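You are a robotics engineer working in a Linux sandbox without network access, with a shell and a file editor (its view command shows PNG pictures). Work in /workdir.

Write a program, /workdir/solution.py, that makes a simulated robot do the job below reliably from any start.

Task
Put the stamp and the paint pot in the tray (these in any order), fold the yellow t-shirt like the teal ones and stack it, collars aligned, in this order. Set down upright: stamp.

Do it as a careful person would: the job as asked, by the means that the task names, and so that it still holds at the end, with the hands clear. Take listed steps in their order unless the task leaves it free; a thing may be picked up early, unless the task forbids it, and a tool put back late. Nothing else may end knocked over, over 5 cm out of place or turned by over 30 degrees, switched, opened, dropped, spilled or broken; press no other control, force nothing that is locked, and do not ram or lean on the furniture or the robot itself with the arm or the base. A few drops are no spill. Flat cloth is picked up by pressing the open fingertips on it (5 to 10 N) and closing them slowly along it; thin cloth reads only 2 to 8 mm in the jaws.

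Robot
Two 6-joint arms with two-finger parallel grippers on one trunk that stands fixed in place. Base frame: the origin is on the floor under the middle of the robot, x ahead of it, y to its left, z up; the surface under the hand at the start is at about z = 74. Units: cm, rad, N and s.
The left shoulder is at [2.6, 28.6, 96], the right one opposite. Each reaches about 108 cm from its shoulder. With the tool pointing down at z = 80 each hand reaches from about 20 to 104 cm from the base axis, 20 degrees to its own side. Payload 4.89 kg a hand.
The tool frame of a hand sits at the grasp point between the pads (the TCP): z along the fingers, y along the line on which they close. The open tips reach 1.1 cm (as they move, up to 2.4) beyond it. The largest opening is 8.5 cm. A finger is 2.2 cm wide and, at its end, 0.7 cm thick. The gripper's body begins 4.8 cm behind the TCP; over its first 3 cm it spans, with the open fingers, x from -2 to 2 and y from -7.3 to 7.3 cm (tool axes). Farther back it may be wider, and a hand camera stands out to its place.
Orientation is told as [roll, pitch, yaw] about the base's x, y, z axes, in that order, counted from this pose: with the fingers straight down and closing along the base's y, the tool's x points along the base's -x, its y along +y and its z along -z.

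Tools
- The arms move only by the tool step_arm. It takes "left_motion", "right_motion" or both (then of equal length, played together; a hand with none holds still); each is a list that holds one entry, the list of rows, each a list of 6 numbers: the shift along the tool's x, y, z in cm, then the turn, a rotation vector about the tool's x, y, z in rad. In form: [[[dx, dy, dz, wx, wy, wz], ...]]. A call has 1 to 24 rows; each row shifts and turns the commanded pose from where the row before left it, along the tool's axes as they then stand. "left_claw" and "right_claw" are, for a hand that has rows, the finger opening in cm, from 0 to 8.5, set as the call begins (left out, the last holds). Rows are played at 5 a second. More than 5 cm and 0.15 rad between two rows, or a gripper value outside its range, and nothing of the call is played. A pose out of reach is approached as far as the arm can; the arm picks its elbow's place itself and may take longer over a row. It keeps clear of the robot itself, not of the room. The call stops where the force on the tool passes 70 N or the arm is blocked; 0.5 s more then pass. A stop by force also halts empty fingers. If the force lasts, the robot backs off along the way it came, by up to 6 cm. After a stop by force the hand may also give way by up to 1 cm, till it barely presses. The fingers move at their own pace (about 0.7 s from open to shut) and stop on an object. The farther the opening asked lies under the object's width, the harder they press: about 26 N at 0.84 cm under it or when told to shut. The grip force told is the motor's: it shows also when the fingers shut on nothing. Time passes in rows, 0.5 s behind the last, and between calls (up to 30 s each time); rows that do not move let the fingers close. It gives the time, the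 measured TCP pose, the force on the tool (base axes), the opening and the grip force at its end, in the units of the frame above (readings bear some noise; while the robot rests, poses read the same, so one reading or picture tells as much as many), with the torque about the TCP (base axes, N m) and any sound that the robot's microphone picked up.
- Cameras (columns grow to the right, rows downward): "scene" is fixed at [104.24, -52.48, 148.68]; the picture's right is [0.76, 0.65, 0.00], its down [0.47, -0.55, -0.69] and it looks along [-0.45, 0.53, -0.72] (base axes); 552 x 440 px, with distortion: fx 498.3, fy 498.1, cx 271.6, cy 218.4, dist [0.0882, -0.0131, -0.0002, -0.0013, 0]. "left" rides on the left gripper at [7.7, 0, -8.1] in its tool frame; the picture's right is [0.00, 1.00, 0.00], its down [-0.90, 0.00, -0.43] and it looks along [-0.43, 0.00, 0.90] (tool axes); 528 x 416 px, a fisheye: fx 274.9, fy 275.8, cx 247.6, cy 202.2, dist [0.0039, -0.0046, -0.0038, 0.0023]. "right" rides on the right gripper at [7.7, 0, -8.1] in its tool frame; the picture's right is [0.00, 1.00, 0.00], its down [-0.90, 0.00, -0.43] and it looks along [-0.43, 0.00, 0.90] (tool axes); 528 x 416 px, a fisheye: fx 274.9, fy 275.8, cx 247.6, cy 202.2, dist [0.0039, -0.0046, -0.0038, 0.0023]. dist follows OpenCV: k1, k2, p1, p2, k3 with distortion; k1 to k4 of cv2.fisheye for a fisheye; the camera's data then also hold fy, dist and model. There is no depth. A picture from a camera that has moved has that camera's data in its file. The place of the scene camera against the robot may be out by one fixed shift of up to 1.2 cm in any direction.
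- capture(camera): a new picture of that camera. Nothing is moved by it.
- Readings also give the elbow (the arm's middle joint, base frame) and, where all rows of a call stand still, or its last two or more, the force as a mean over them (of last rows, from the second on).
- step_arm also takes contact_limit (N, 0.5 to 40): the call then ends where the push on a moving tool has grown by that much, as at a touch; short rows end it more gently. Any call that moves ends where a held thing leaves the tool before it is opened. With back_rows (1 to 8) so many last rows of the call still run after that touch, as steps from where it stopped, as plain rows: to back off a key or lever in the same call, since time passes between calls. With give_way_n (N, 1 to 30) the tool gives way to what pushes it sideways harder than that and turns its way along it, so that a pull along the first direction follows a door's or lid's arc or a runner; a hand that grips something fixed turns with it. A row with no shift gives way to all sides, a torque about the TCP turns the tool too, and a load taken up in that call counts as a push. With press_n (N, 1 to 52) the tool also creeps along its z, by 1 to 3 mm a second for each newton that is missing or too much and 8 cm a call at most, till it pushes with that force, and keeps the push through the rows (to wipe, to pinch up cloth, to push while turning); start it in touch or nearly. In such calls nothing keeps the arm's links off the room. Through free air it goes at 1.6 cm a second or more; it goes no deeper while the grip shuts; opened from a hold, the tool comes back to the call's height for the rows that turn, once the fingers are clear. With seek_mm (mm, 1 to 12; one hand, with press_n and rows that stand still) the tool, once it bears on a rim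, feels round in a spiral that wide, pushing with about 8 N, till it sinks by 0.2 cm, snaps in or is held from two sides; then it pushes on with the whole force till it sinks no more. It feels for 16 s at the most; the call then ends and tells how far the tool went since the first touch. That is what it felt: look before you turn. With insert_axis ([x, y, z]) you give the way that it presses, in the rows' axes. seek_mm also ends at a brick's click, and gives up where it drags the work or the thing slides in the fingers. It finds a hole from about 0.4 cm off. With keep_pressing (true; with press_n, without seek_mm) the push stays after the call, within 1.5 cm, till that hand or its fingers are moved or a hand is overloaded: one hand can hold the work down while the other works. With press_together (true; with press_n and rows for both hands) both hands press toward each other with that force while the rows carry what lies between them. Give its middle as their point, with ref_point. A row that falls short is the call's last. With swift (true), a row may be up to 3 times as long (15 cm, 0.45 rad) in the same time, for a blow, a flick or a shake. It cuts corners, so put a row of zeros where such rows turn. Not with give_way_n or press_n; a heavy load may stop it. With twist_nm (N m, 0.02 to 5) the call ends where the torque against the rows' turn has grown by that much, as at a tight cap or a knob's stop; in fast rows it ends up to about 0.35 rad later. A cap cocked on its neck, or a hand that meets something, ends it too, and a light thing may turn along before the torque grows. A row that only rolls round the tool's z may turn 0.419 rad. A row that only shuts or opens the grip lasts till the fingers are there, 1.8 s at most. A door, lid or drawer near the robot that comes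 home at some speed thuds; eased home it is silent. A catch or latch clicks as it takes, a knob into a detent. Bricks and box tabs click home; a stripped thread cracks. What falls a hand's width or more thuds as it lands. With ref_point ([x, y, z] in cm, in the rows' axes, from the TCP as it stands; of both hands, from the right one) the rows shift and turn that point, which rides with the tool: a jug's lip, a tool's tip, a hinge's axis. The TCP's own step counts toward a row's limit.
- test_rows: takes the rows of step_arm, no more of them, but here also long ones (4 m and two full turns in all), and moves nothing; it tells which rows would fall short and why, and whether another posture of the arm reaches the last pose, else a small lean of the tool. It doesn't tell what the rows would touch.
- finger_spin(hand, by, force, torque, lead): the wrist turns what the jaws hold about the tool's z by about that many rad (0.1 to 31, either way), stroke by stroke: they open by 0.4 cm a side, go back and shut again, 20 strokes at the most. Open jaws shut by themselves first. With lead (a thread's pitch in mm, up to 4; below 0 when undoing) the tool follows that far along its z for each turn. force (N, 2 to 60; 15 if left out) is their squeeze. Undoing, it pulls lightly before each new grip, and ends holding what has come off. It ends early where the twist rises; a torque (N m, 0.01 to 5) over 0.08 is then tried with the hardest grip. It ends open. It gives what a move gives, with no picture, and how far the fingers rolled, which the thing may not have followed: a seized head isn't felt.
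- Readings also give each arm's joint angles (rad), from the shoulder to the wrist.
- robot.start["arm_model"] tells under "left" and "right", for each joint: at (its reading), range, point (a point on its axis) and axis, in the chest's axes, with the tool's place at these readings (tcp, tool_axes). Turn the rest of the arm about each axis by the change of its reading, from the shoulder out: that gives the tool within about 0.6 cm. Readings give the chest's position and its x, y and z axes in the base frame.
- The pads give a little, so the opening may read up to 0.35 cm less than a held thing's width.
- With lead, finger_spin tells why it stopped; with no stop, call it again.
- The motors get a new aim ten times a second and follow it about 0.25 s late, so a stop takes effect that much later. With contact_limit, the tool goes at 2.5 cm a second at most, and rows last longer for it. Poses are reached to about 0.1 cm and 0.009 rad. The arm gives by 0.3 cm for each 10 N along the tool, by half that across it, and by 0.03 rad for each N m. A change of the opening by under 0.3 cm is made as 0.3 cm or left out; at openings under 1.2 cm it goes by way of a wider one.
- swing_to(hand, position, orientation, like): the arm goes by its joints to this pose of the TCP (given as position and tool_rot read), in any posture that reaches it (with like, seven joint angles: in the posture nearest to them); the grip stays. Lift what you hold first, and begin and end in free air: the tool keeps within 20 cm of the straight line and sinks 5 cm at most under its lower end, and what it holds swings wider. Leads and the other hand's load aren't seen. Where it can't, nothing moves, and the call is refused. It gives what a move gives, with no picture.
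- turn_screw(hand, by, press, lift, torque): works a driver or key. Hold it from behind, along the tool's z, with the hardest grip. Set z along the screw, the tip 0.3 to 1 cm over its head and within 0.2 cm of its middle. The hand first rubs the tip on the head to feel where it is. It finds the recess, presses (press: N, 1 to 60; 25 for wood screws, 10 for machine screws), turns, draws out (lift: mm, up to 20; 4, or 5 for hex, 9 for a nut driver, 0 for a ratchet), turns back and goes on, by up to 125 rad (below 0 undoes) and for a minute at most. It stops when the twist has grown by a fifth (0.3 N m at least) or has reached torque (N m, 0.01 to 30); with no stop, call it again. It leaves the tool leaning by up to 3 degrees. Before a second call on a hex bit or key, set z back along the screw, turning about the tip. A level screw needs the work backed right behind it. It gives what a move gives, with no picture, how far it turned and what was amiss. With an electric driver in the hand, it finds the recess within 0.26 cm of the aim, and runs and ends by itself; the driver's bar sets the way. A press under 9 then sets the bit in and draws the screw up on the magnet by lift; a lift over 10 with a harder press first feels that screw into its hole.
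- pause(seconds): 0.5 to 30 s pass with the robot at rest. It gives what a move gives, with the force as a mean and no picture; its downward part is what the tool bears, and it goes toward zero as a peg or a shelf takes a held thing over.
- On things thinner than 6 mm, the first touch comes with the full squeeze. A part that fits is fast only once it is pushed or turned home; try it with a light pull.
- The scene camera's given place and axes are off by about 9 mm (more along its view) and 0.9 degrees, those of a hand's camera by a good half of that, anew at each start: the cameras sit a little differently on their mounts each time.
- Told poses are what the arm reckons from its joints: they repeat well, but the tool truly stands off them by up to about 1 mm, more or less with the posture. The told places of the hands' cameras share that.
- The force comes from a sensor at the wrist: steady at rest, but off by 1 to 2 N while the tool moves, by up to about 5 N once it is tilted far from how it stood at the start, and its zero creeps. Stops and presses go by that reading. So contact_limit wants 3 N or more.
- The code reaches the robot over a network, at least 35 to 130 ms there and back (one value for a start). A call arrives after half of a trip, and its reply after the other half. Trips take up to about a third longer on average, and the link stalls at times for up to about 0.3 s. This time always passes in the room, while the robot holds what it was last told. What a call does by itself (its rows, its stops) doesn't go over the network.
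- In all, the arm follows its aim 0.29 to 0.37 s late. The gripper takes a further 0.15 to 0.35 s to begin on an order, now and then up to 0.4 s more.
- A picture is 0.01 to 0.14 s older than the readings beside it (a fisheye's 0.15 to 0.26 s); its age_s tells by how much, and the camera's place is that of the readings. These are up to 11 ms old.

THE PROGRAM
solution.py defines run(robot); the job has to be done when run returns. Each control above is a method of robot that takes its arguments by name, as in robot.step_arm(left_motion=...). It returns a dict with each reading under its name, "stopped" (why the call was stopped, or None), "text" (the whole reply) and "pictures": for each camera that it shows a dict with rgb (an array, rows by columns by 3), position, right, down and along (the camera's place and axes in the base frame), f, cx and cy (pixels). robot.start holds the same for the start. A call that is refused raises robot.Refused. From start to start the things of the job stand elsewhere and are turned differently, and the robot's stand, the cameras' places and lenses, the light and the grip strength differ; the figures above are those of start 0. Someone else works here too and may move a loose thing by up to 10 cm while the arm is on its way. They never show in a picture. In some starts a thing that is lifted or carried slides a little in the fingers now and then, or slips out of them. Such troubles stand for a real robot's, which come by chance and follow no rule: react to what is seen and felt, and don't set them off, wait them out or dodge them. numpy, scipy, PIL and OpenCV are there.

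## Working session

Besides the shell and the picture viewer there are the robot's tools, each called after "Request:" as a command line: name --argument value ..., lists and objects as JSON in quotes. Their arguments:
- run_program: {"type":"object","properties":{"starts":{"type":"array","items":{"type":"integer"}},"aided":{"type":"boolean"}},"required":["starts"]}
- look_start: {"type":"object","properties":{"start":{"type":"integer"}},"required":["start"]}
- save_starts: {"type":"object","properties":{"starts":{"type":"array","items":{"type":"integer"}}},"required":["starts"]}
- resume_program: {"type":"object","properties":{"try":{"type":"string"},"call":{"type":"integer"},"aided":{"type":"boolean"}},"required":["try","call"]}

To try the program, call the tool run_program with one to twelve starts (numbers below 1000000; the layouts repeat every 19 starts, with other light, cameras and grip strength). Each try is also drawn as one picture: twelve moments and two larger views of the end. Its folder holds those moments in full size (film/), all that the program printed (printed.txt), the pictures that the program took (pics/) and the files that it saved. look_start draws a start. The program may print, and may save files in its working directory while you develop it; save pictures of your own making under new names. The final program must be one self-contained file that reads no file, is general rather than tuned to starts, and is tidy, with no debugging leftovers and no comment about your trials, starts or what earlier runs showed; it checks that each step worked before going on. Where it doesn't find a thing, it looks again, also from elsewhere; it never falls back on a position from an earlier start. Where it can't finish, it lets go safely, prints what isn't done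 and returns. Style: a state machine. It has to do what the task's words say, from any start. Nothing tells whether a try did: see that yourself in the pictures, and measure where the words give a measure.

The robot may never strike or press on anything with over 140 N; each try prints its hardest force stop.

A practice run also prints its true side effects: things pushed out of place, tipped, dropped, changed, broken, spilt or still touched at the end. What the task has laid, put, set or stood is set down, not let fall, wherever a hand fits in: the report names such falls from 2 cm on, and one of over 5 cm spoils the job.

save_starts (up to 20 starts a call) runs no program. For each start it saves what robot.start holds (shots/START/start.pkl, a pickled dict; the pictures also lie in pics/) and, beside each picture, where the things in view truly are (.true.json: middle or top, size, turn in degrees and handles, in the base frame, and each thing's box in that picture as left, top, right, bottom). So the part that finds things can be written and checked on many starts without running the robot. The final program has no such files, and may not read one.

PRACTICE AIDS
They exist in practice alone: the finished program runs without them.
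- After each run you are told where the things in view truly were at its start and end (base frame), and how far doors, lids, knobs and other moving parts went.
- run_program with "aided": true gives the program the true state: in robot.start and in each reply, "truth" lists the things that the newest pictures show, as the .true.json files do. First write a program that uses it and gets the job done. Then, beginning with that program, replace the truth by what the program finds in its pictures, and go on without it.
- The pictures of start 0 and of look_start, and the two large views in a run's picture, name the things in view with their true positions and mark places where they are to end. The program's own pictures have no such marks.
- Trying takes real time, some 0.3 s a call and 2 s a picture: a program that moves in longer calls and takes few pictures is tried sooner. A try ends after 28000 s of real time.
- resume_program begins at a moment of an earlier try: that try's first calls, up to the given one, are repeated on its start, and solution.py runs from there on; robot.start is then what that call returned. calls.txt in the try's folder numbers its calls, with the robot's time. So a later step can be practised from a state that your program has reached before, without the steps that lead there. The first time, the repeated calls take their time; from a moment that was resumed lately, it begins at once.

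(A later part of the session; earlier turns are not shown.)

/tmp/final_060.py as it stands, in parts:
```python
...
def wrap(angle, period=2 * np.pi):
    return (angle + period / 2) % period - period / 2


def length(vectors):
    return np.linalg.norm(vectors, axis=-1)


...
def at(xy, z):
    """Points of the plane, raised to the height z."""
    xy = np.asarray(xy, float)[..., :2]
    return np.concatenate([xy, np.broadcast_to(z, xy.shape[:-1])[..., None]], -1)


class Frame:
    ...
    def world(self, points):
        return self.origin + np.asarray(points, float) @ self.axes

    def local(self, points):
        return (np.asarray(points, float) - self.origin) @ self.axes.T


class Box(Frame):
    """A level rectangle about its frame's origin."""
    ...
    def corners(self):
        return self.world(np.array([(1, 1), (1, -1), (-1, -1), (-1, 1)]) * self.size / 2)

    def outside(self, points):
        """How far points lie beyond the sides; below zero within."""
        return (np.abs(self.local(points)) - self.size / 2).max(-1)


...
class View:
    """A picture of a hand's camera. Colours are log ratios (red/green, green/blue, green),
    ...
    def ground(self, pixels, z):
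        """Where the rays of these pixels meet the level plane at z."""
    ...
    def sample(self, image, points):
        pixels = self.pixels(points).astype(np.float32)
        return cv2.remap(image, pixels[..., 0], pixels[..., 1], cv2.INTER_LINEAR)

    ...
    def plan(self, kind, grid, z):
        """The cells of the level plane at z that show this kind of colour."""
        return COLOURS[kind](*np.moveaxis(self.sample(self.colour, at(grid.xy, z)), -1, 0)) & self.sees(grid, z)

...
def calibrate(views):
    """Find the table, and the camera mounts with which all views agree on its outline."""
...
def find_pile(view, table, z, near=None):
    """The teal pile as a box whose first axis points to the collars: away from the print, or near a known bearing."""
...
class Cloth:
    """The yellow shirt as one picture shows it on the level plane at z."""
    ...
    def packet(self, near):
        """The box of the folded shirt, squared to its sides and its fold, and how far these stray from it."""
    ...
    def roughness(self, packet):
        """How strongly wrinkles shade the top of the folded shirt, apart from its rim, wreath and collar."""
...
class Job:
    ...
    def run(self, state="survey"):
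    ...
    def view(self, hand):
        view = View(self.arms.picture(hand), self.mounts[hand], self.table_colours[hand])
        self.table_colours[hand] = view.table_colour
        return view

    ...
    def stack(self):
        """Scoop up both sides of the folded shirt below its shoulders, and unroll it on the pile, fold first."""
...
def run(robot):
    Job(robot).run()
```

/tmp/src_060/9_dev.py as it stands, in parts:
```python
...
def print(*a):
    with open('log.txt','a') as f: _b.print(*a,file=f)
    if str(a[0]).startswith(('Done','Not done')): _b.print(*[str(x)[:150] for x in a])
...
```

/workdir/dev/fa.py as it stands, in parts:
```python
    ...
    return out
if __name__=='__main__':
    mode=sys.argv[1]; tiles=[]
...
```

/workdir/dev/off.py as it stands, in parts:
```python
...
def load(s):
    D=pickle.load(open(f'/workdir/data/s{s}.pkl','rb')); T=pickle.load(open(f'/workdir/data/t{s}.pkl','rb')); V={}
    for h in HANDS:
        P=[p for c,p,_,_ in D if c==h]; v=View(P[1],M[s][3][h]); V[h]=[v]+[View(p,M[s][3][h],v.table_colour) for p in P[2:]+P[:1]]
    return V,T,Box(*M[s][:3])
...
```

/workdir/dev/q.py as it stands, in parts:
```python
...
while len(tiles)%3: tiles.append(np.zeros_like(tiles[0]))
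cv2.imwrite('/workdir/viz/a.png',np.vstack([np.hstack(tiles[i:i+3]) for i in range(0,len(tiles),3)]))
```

View /workdir/runs/060_start200/film.png

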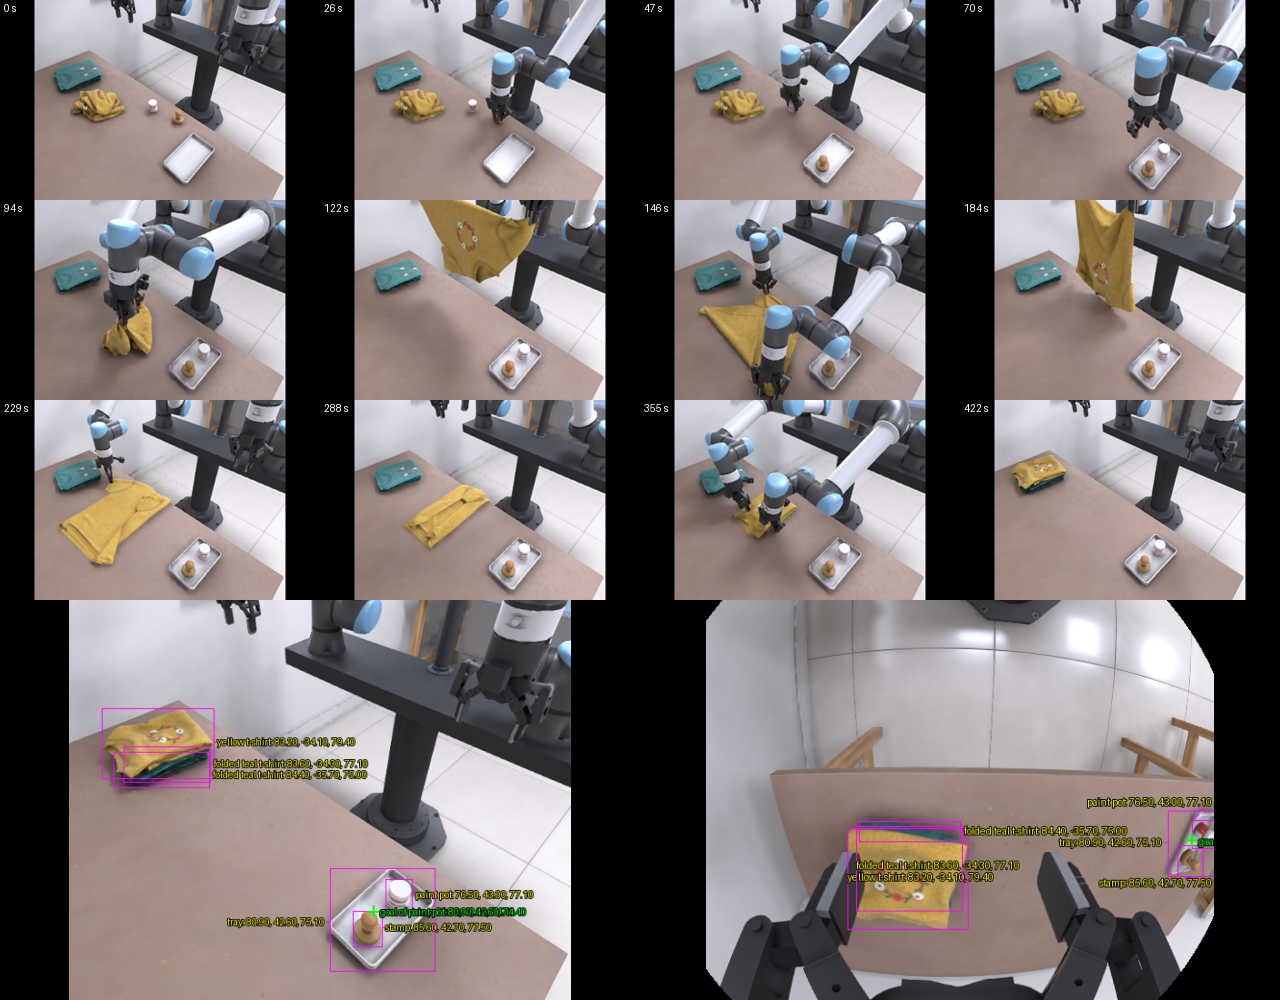

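```bash
cd /workdir && cat runs/060_start200/pics/196_left.json; echo; tail -15 runs/060_start200/calls.txt | cut -c1-200; sed -n 1,139p src/2_view.py
```

```text
{"position": [74.31, 13.8, 118.74], "right": [0.0013, 1.0, -0.0023], "down": [0.9055, -0.0002, 0.4242], "along": [0.4242, -0.0026, -0.9055], "f": 274.9, "cx": 247.6, "cy": 202.2, "fy": 275.8, "dist": [0.0039, -0.0046, -0.0038, 0.0023], "model": "fisheye", "age_s": 0.177}
186 394.9 s step_arm
187 398.3 s step_arm
188 398.4 s capture
189 401.1 s step_arm
190 401.1 s capture
191 405.1 s step_arm
192 408.5 s step_arm
193 410.7 s step_arm
194 412.0 s step_arm
195 415.6 s step_arm
196 415.6 s capture
197 418.4 s step_arm
198 418.5 s capture
199 420.8 s step_arm
200 421.6 s step_arm
# ---------------------------------------------------------------- pictures

class View:
    """A picture of a hand's camera. Colours are log ratios (red/green, green/blue, green),
    counted from those of the table top, which takes out the light and the camera's cast."""

    def __init__(self, picture, mount, table_colour=None):
        self.picture = picture
        self.focus = np.array([picture["f"], picture["fy"]])
        self.middle = np.array([picture["cx"], picture["cy"]])
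        self.remount(mount)
        self.rgb = picture["rgb"].astype(np.float32)
        red, green, blue = np.moveaxis(np.log(cv2.GaussianBlur(self.rgb, (0, 0), 0.7) + 4), -1, 0)
        self.colour = np.stack([red - green, green - blue, green], -1)
        rows, columns = np.indices(green.shape)
        across, down = (columns - self.middle[0]) / self.focus[0], (rows - self.middle[1]) / self.focus[1]
        fingers = (down > 0.55) | ((np.abs(across) > 0.29) & (down > 0.1 + np.maximum(np.abs(across) - 0.5, 0)))
        self.clear = (~fingers & (np.hypot(across, down) < 0.98)).astype(np.float32)
        self.table_colour = self.measure_table_colour(table_colour)
        self.colour -= self.table_colour

    def remount(self, mount):
        """Correct the told camera pose by a shift and a turn in the camera's own axes."""
        axes = np.stack([self.picture[name] for name in ("right", "down", "along")], 1)
        self.place, self.axes = self.picture["position"] + axes @ mount[:3], axes @ turn(mount[3:])

    def measure_table_colour(self, known):
        if known is None:
            ahead = Grid((72, -25), (115, 25), 1.0)
            known = np.median(self.sample(self.colour, at(ahead.xy, TABLE))[self.sees(ahead, TABLE)], axis=0)
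        alike = (length(self.colour[..., :2] - known[:2]) < 0.05) & (self.clear > 0)
        return np.median(self.colour[alike], axis=0) if alike.sum() > 3000 else known

    def pixels(self, points):
        x, y, z = np.moveaxis((points - self.place) @ self.axes, -1, 0)
        radius = np.hypot(x, y) + 1e-9
        angle = np.arctan2(radius, z)
        bent = angle * np.polyval([*self.picture["dist"][::-1], 1], np.minimum(angle, 1.3) ** 2)
        return self.middle + self.focus * np.stack([x, y], -1) * (bent / radius)[..., None]

    def ground(self, pixels, z):
        """Where the rays of these pixels meet the level plane at z."""
        flat = (np.asarray(pixels, float) - self.middle) / self.focus
        bent = length(flat)[..., None] + 1e-9
        angle = bent
        for _ in range(4):
            angle = bent / np.polyval([*self.picture["dist"][::-1], 1], angle ** 2)
        rays = np.concatenate([flat / bent * np.sin(angle), np.cos(angle)], -1) @ self.axes.T
        return self.place[:2] + rays[..., :2] * (z - self.place[2]) / np.minimum(rays[..., 2:], -1e-3)

    def sample(self, image, points):
        pixels = self.pixels(points).astype(np.float32)
        return cv2.remap(image, pixels[..., 0], pixels[..., 1], cv2.INTER_LINEAR)

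    def sees(self, grid, z):
        return self.sample(self.clear, at(grid.xy, z)) > 0.99

    def plan(self, kind, grid, z):
        """The cells of the level plane at z that show this kind of colour."""
        return COLOURS[kind](*np.moveaxis(self.sample(self.colour, at(grid.xy, z)), -1, 0)) & self.sees(grid, z)

    def mask(self, kind):
        return COLOURS[kind](*np.moveaxis(self.colour, -1, 0)) & (self.clear > 0)


COLOURS = {
    "table": lambda a, b, light: (np.hypot(a, b) < 0.075) & (np.abs(light) < 0.5),
    "yellow": lambda a, b, light: (b > 0.27) & (a > -0.12) & (a < 0.25 * b + 0.02),
    "teal": lambda a, b, light: (a < -0.4) & (b < 0.05),
    "grey": lambda a, b, light: (a < -0.07) & (a > -0.3) & (b < 0.03),
    "white": lambda a, b, light: (a < -0.07) & (a > -0.3) & (b < 0.03) & (light > 0.2),
    "red": lambda a, b, light: (a > 0.3) & (b < 0.4 * a),
    "wood": lambda a, b, light: (b > 0.11) & (a > 0.3 * b + 0.01) & (a < 1.1 * b),
}


def table_outline(view):
    """The pixels at which the table top ends, leaving out those where the picture does."""
    kernel = np.ones((7, 7), np.uint8)
    top = largest(cv2.morphologyEx(view.mask("table").astype(np.uint8), cv2.MORPH_OPEN, kernel))
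    inner = cv2.erode(view.clear, kernel, borderValue=0) > 0
    rim = top & (cv2.erode(top.astype(np.uint8), np.ones((3, 3), np.uint8)) == 0) & inner
    rows, columns = np.argwhere(rim)[::2].T
    outward = -np.stack(np.gradient(cv2.GaussianBlur(top.astype(np.float32), (0, 0), 3)), -1)[rows, columns, ::-1]
    steps = np.arange(-2.0, 4.0, 0.25)[:, None] * (outward / (length(outward)[:, None] + 1e-9))[:, None]
    probes = (np.c_[columns, rows][:, None] + steps).astype(np.float32)
    light = cv2.remap(cv2.GaussianBlur(view.rgb.sum(-1), (0, 0), 1), probes[..., 0], probes[..., 1], cv2.INTER_CUBIC)
    rise = np.maximum(np.gradient(light, axis=1), 0)[..., None] ** 4 + 1e-9
    pixels = ((probes * rise).sum(1) / rise.sum(1))[light[:, -1] > 1.15 * light[:, 0]]
    return pixels[length(view.ground(pixels, TABLE) - view.place[:2]) < 110]


def calibrate(views):
    """Find the table, and the camera mounts with which all views agree on its outline."""
    everyone = [view for hand in HANDS for view in views[hand]]
    outlines = [table_outline(view) for view in everyone]
    points = np.concatenate([view.ground(pixels, TABLE) for view, pixels in zip(everyone, outlines)])
    if len(points) < 300:
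        raise Setback("the table top is not seen")
    low, high = np.percentile(points, (0.2, 99.8), axis=0)
    state = np.r_[np.zeros(12), (low + high) / 2, 0.0, high - low]
    spread = np.tile([0.4, 0.4, 0.4, 0.007, 0.007, 0.007], 2)

    def unpack(state):
        mounts = dict(zip(HANDS, state[:12].reshape(2, 6)))
        for hand in HANDS:
            for view in views[hand]:
                view.remount(mounts[hand])
        return Box(state[12:14], state[14], state[15:]), mounts

    def errors(state, firmness):
        table, _ = unpack(state)
        parts = [firmness * state[:12] / spread]
        for view, pixels in zip(everyone, outlines):
            points = view.ground(pixels, TABLE)
            slant = length(at(points, TABLE) - view.place) ** 2 / (view.place[2] - TABLE)
            misses = table.outside(points) / (0.004 * slant)
            parts.append(np.sign(misses) * np.sqrt(np.log1p((misses / firmness) ** 2)))
        return np.concatenate(parts)

    for firmness in (12.0, 4.0, 1.0):
        state = least_squares(errors, state, x_scale=np.r_[spread, 1, 1, 0.01, 1, 1], args=(firmness,),
                              max_nfev=20).x
        table, _ = unpack(state)
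        ends = [-table.size[1] / 2, table.size[1] / 2]
        for i, view in enumerate(everyone):
            local = table.local(view.ground(outlines[i], TABLE))
            axis = (np.abs(local) - table.size / 2).argmax(1)
            sign = np.sign(local[np.arange(len(local)), axis])
            flank = sign * table.local(view.place[:2])[axis] > table.size[axis] / 2 + 2
            outlines[i] = outlines[i][~flank]
            ends += list(local[np.abs(np.abs(local[:, 0]) - table.size[0] / 2) < 1, 1])
        # the table runs on at least as far as its long edges do
        low, high = np.percentile(ends, (0.5, 99.5))
        low, high = (end if abs(end) > abs(side) + 4 else side for end, side in zip((low, high), ends))
        state[12:14], state[16] = table.world((0, (low + high) / 2)), high - low
    return unpack(state)
```

```bash
cd /workdir && sed -n 1,140p src/4_shirt.py
```

```text
# ---------------------------------------------------------------- recognising the shirt

# The flat shirt seen from its back, as (distance from the collar, distance from the middle line).
HALF_OUTLINE = np.array([(1.2, 0), (0, 5.7), (5.2, 17.2), (12.5, 25), (19.5, 20), (18.5, 16.9), (47.3, 17.2)])
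OUTLINE = np.vstack([HALF_OUTLINE, HALF_OUTLINE[:0:-1] * (1, -1)])
SHIRT_LENGTH = HALF_OUTLINE[-1, 0]
PRINT = np.array([16.0, 0.0])
FOLDED = np.array([24.2, 21.5])  # such a shirt as it lies on the pile
WAIST = np.arange(29, 43, 2.0)  # stations at which only the body's sides show
# Its four tips in their order round it, two of the sleeves and two of the hem, and the way out at each.
TIPS = np.array([(12.5, 25), (12.5, -25), (47.3, -17.2), (47.3, 17.2)])
TIP_WAYS = np.array([(0.1, 1), (0.1, -1), (0.707, -0.707), (0.707, 0.707)])
# Laid out from BY_HEM (the tips in the left and the right hand), the shirt is flat and face down.
# From any other two tips it takes so many more lays, since the arms cannot cross.
BY_HEM, BY_SLEEVES = (3, 2), (0, 1)
LAYS_TO_GO = {BY_HEM: 0, BY_SLEEVES: 1, (0, 2): 2, (3, 1): 2, (1, 2): 3, (2, 1): 3, (0, 3): 3, (3, 0): 3,
              (2, 0): 4, (1, 3): 4, (1, 0): 5, (2, 3): 5}
Grip = namedtuple("Grip", "place inward")  # a place to pinch, and the way from there into the cloth


class Cloth:
    """The yellow shirt as one picture shows it on the level plane at z."""

    def __init__(self, view, table, z):
        self.grid = grid = Grid(table.corners().min(0) - (6, 0), table.corners().max(0), 0.2)
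        self.seen = view.sees(grid, z)
        self.light = view.sample(view.colour, at(grid.xy, z))[..., 2]
        self.yellow = grid.smooth(view.plan("yellow", grid, z), cv2.MORPH_OPEN, 0.4)
        self.mask = largest(grid.smooth(self.yellow, cv2.MORPH_CLOSE, 0.6))
        self.points = grid.xy[self.mask]
        self.area = len(self.points) * grid.step ** 2
        self.depth = grid.depth(self.mask)
        self.on_table = table.outside(grid.xy) < -1.6
        self.print = grid.xy[print_cells(view, grid, z, self.mask)]
        self.face_up = len(self.print) * grid.step ** 2 > 9
        self.whole = not (grid.smooth(self.mask, cv2.MORPH_DILATE, 0.8) & self.on_table & ~self.seen).any()

    def grip(self, merit, inset=1.3):
        """The place on the table, far enough within the outline, that has the highest merit."""
        places = self.grid.xy[(self.depth >= inset) & self.on_table]
        merits = merit(places) if len(places) else np.array([-np.inf])
        if merits.max() == -np.inf:
            return None
        place = places[merits > merits.max() - 0.15].mean(0)
        return Grip(place, unit(self.points[length(self.points - place) < 5].mean(0) - place))

    def corner(self, near, outward, radius=7.0):
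        """The grip that lies farthest outward within a radius of a point."""
        return self.grip(lambda p: np.where(length(p - near) < radius, p @ outward, -np.inf))

    def sides(self, frame, stations):
        """The right and the left edge at stations along a frame's axis."""
        local = frame.local(self.points)
        bands = [local[np.abs(local[:, 0] - station) < 0.6, 1] for station in stations]
        if min(map(len, bands)) == 0:
            raise Setback("the shirt does not lie as expected")
        return np.array([(band.min(), band.max()) for band in bands])

    def body_frame(self, stations):
        """The frame of a shirt that lies hem away: along its middle line, counted from the collar."""
        frame = Frame((self.points[:, 0].max() - SHIRT_LENGTH, self.points[:, 1].mean()), 0.0)
        for _ in range(2):
            slope, offset = np.polyfit(stations, self.sides(frame, stations).mean(1), 1)
            frame = self.from_hem(Frame(frame.world((0, offset)), frame.angle + np.arctan(slope)))
        return frame

    def from_hem(self, frame):
        """The frame, shifted along its axis to begin a shirt's length before the hem."""
        hem = np.percentile(frame.local(self.points)[:, 0], 98) + 0.4
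        return Frame(frame.world((hem - SHIRT_LENGTH, 0)), frame.angle)

    def lies_flat(self):
        """Whether a shirt that lies hem away has its full width and length, and both sleeves out."""
        frame = self.body_frame(WAIST)
        widths = np.diff(self.sides(frame, WAIST))
        along, across = frame.local(self.points).T
        armpits = [along[(side * across > 19) & (along < 32)].max(initial=-9) for side in (1, -1)]
        print("   flat", widths.min().round(1), widths.max().round(1), np.round(armpits, 1), np.degrees(frame.angle).round())  #DEV
        return widths.min() > 31.5 and widths.max() < 36.5 and min(armpits) > 14 and np.mean(armpits) < 22.5

    def flaps(self, frame, start, end, crease, slant):
        """By hand, grips on what sticks out beyond the creases in a stretch of the shirt that is too wide."""
        along, across = frame.local(self.points).T
        across = across[(along > start) & (along < end)]
        if len(across) == 0:
            raise Setback("the shirt does not lie as expected")

        def merit(side, places):
            local = frame.local(places)
            return np.where((local[:, 0] > start) & (local[:, 0] < end), local @ (slant, side), -np.inf)

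        wide = [hand for hand in HANDS
                if (SIDE[hand] * across).max() > crease + 1.2 and np.ptp(across) > 2 * crease + 2.4]
        return {hand: grip for hand in wide if (grip := self.grip(partial(merit, SIDE[hand]), 1.15))}

    def packet(self, near):
        """The box of the folded shirt, squared to its sides and its fold, and how far these stray from it."""
        stations = np.arange(-8, 8.1, 1.0)
        frame = Box.around(self.points, near)
        for _ in range(2):
            fold = self.sides(Frame(frame.origin, frame.angle + np.pi / 2), stations)[:, 1]
            slopes = np.polyfit(stations, np.c_[self.sides(frame, stations), fold], 1)[0]
            frame = Frame(frame.origin, frame.angle + slopes.mean())
        sides = self.sides(frame, np.arange(-10, 8.1, 1.0))
        fold = -self.sides(Frame(frame.origin, frame.angle + np.pi / 2), stations)[:, 1]
        low = np.array([np.median(fold), np.median(sides[:, 0])])
        high = np.array([np.percentile(frame.local(self.points)[:, 0], 99.5), np.median(sides[:, 1])])
        box = Box(frame.world((low + high) / 2), frame.angle, high - low)
        dent = np.abs(np.r_[fold - low[0], sides[:, 0] - low[1], sides[:, 1] - high[1]]).max()
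        return box, max(box.outside(self.points).max(), 0.6 * dent)

    def roughness(self, packet):
        """How strongly wrinkles shade the top of the folded shirt, apart from its rim, wreath and collar."""
        grid = self.grid
        wreath = np.abs(length(grid.xy - self.print.mean(0)) - 4.2) < 2
        collar = length(grid.xy - packet.world((packet.size[0] / 2 + 1, 0))) < 8.5
        plain = (self.depth > 1.5) & (grid.depth(self.yellow) > 0.9) & ~wreath & ~collar

        def blurred(radius):
            total, weight = (cv2.GaussianBlur(image.astype(np.float32), (0, 0), radius / grid.step)[plain]
                             for image in (self.light * plain, plain))
            return total / weight

        return np.percentile(np.abs(blurred(0.35) - blurred(3.0)), 97) if plain.any() else np.inf


def spaced(polygon, step):
    """Points round a polygon, its corners among them."""
    edges = zip(polygon, np.roll(polygon, -1, axis=0))
    return np.vstack([np.linspace(a, b, max(1, round(length(b - a) / step)), endpoint=False) for a, b in edges])


class Drape:
    """The shirt, doubled along the line between two held points of its outline and laid out in a frame."""

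    RIM = spaced(OUTLINE, 1.5)

    def __init__(self, left, right, frame):
        self.held, self.frame = np.array([left, right]), frame
        self.crease = Frame((left + right) / 2, bearing(right - left) - np.pi / 2)
```

```bash
cd /workdir && cat > /tmp/vf.py <<'E'
import sys,glob,json,re,cv2,numpy as np,importlib.util
from multiprocessing import Pool
sp=importlib.util.spec_from_file_location('S','/tmp/final_060.py'); S=importlib.util.module_from_spec(sp); sp.loader.exec_module(S)
def pic(p):
    d=json.load(open(p[:-4]+'.json')); d={k:(np.array(v) if isinstance(v,list) else v) for k,v in d.items()}
    d['rgb']=cv2.imread(p)[...,::-1]; return d
def top(view,fr,z,half=17,px=9):
    a=(np.arange(2*half*px)/px-half)
    L=np.stack(np.meshgrid(-a,-a,indexing='ij'),-1)
    return view.sample(view.rgb,S.at(fr.world(L),z)).astype(np.uint8)[...,::-1].copy()
def one(run):
    ps=[p for p in sorted(glob.glob(run+'/pics/*.png')) if not p.split('/')[-1].startswith('000') and 'scene' not in p]
    hand=lambda p:'left' if 'left' in p.split('/')[-1] else 'right'
    col={'left':None,'right':None}; views={'left':[],'right':[]}
    for p in ps[:6]:
        v=S.View(pic(p),np.zeros(6),col[hand(p)]); col[hand(p)]=v.table_colour; views[hand(p)].append(v)
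    table,mounts=S.calibrate(views)
    V=lambda p:S.View(pic(p),mounts[hand(p)],col[hand(p)])
    # walk back: stack pictures until a bare pile is seen
    stacks=[];pile=None
    for p in ps[::-1]:
        v=V(p); c=S.Cloth(v,table,S.PILE_TOP+1.5)
        g=c.grid; teal=v.plan('teal',g,S.TABLE+3.3).sum()*g.step**2
        cam=v.place
        if c.area>350 and c.whole and teal<200 and cam[2]<121.5 and c.face_up and S.length(v.ground(v.middle,78)-c.points.mean(0))<30: stacks.append((p,v,c))
        if stacks and teal>350 and cam[2]<121.5:
            f=S.find_pile(v,table=table,z=S.TABLE+3.3,near=None)
            if f is not None and abs(cam[1]-f.origin[1])<14: pile=(p,v,f); break
    p,v,c=stacks[-1]; pp,pv,f=pile
    pk,stray=c.packet(f.angle)
    box=S.Box(f.origin,f.angle,np.array([24.4,21.5]))
    miss=box.local(pk.corners())-box.local(box.corners())
    out=box.outside(c.points).max()
    pl=pk.local(c.print.mean(0))
    A=top(pv,f,S.TABLE+3.8);B=top(v,f,S.PILE_TOP+1.5)
    for im in (A,B):
        q=(-box.local(box.corners())[:,::-1]+17)*9
        cv2.polylines(im,[q.astype(np.int32)],True,(255,0,255),1)
    name=run.split('start')[1]
    cv2.putText(B,f'{name} {pk.size[0]:.1f}x{pk.size[1]:.1f}',(3,14),0,.5,(0,0,0),2)
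    cv2.putText(B,f'{name} {pk.size[0]:.1f}x{pk.size[1]:.1f}',(3,14),0,.5,(255,255,255),1)
    return np.hstack([A,B]),f"{name} {pp[-14:-4]} {p[-14:-4]} size {pk.size.round(1)} dang {np.degrees(S.wrap(pk.angle-f.angle)):.0f} maxmiss {np.abs(miss).max():.1f} beyond-pile {out:.1f} stray {stray:.1f} print {pl.round(1)} rough {c.roughness(pk):.3f}"
if __name__=='__main__':
    with Pool(6) as P: R=P.map(one,sys.argv[1:])
    for _,t in R: print(t)
    T=[r[0] for r in R]
    while len(T)%3: T.append(np.zeros_like(T[0]))
    cv2.imwrite('/workdir/viz/a.png',np.vstack([np.hstack(T[i:i+3]) for i in range(0,len(T),3)]))
E
timeout 500 python3 /tmp/vf.py runs/060_*
```

```text
200 /205_right /220_right size [23.6 19.5] dang 1 maxmiss 1.3 beyond-pile 0.3 stray 0.8 print [-2.3 -0.4] rough 0.120
201 /228_right /243_right size [23.4 22. ] dang 0 maxmiss 0.8 beyond-pile 0.8 stray 0.4 print [-2.8  0.5] rough 0.067
202 /181_right /196_right size [23.8 21.2] dang 1 maxmiss 0.7 beyond-pile 0.8 stray 0.8 print [-2.2  1.1] rough 0.075
203 /228_right /243_right size [23.3 21.1] dang -1 maxmiss 1.4 beyond-pile 0.7 stray 0.5 print [-3.5  0.1] rough 0.082
204 /190_right /204_right size [22.9 21.3] dang -2 maxmiss 1.3 beyond-pile 0.5 stray 0.7 print [-2.7  0.2] rough 0.088
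205 /212_right /227_right size [22.8 22.2] dang -1 maxmiss 1.5 beyond-pile 0.9 stray 0.8 print [-3.1 -0.2] rough 0.082
206 /190_right /205_right size [23.  20.9] dang 2 maxmiss 1.3 beyond-pile 0.5 stray 0.7 print [-2.9  0.7] rough 0.120
207 /529_right /543_right size [23.3 21.7] dang -1 maxmiss 0.9 beyond-pile 1.3 stray 1.4 print [-2.5  0. ] rough 0.100
208 /213_right /228_right size [23.5 20.7] dang -0 maxmiss 0.9 beyond-pile 0.7 stray 0.9 print [-2.9  0.5] rough 0.079
209 /318_right /332_right size [22.7 20.1] dang 0 maxmiss 1.2 beyond-pile 0.2 stray 0.7 print [-2.8  0.4] rough 0.100
210 /398_right /412_right size [23.  21.2] dang 0 maxmiss 1.1 beyond-pile 0.3 stray 0.7 print [-2.8  0.8] rough 0.113
211 /226_right /248_right size [23.7 21.7] dang 0 maxmiss 1.0 beyond-pile 1.1 stray 0.9 print [-3.2  0.7] rough 0.089
```

View /workdir/viz/a.png

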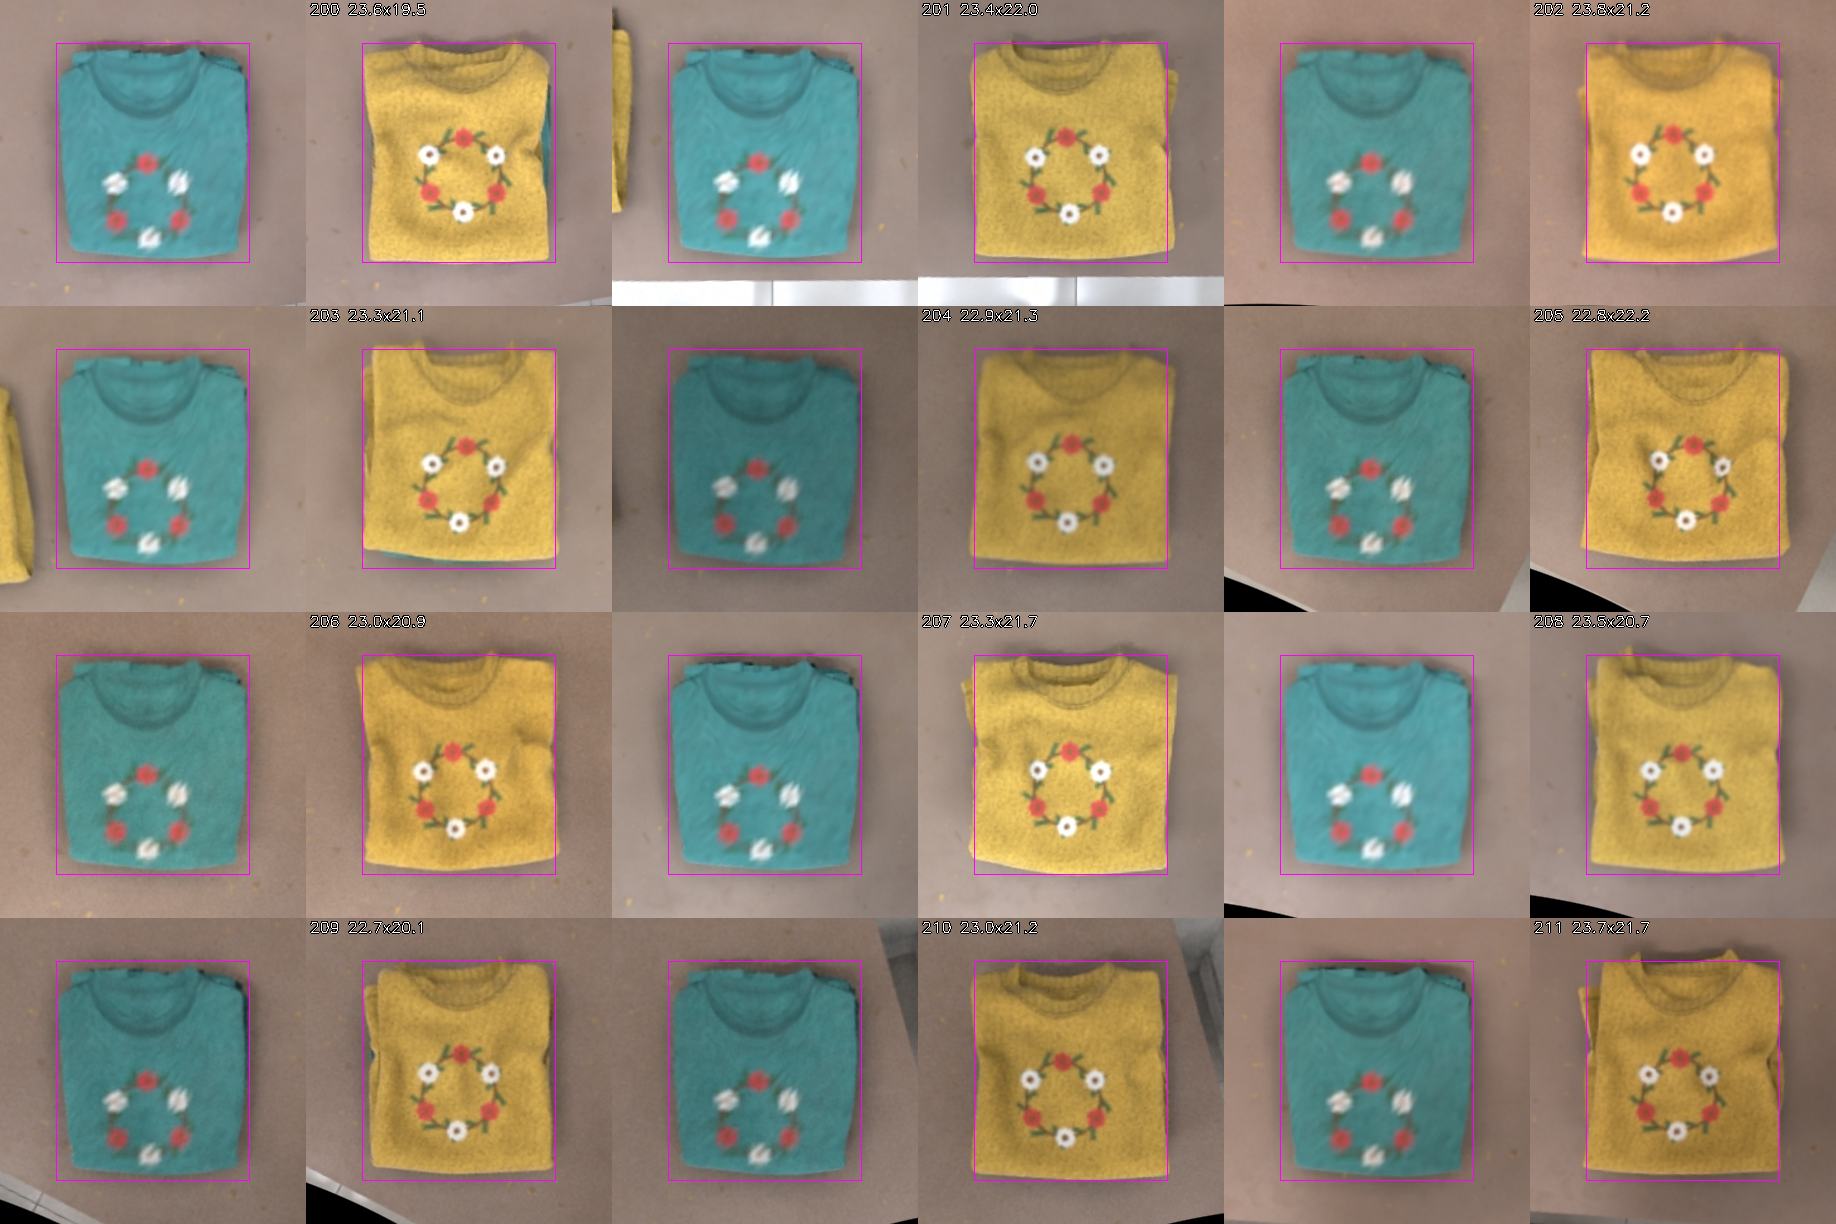

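```bash
cd /workdir && cat > /tmp/sheet.py <<'E'
import sys,glob,cv2,numpy as np
run=sys.argv[1]; lo,hi=int(sys.argv[2]),int(sys.argv[3])
ps=[p for p in sorted(glob.glob(run+'/pics/*.png')) if lo<=int(p.split('/')[-1][:3])<=hi]
T=[]
for p in ps:
    im=cv2.resize(cv2.imread(p),(264,208)); cv2.putText(im,p.split('/')[-1][:-4],(3,14),0,.45,(0,0,255),1); T.append(im)
while len(T)%7: T.append(np.zeros_like(T[0]))
cv2.imwrite(sys.argv[4],np.vstack([np.hstack(T[i:i+7]) for i in range(0,len(T),7)]))
E
python3 /tmp/sheet.py runs/060_start207 40 999 viz/a.png; python3 /tmp/sheet.py runs/060_start209 40 999 viz/b.png; python3 /tmp/sheet.py runs/060_start210 11 999 viz/c.png; python3 /tmp/sheet.py runs/060_start211 11 80 viz/d.png; cmp solution.py runs/060_start200/solution.py && echo same
```

```text
same
```

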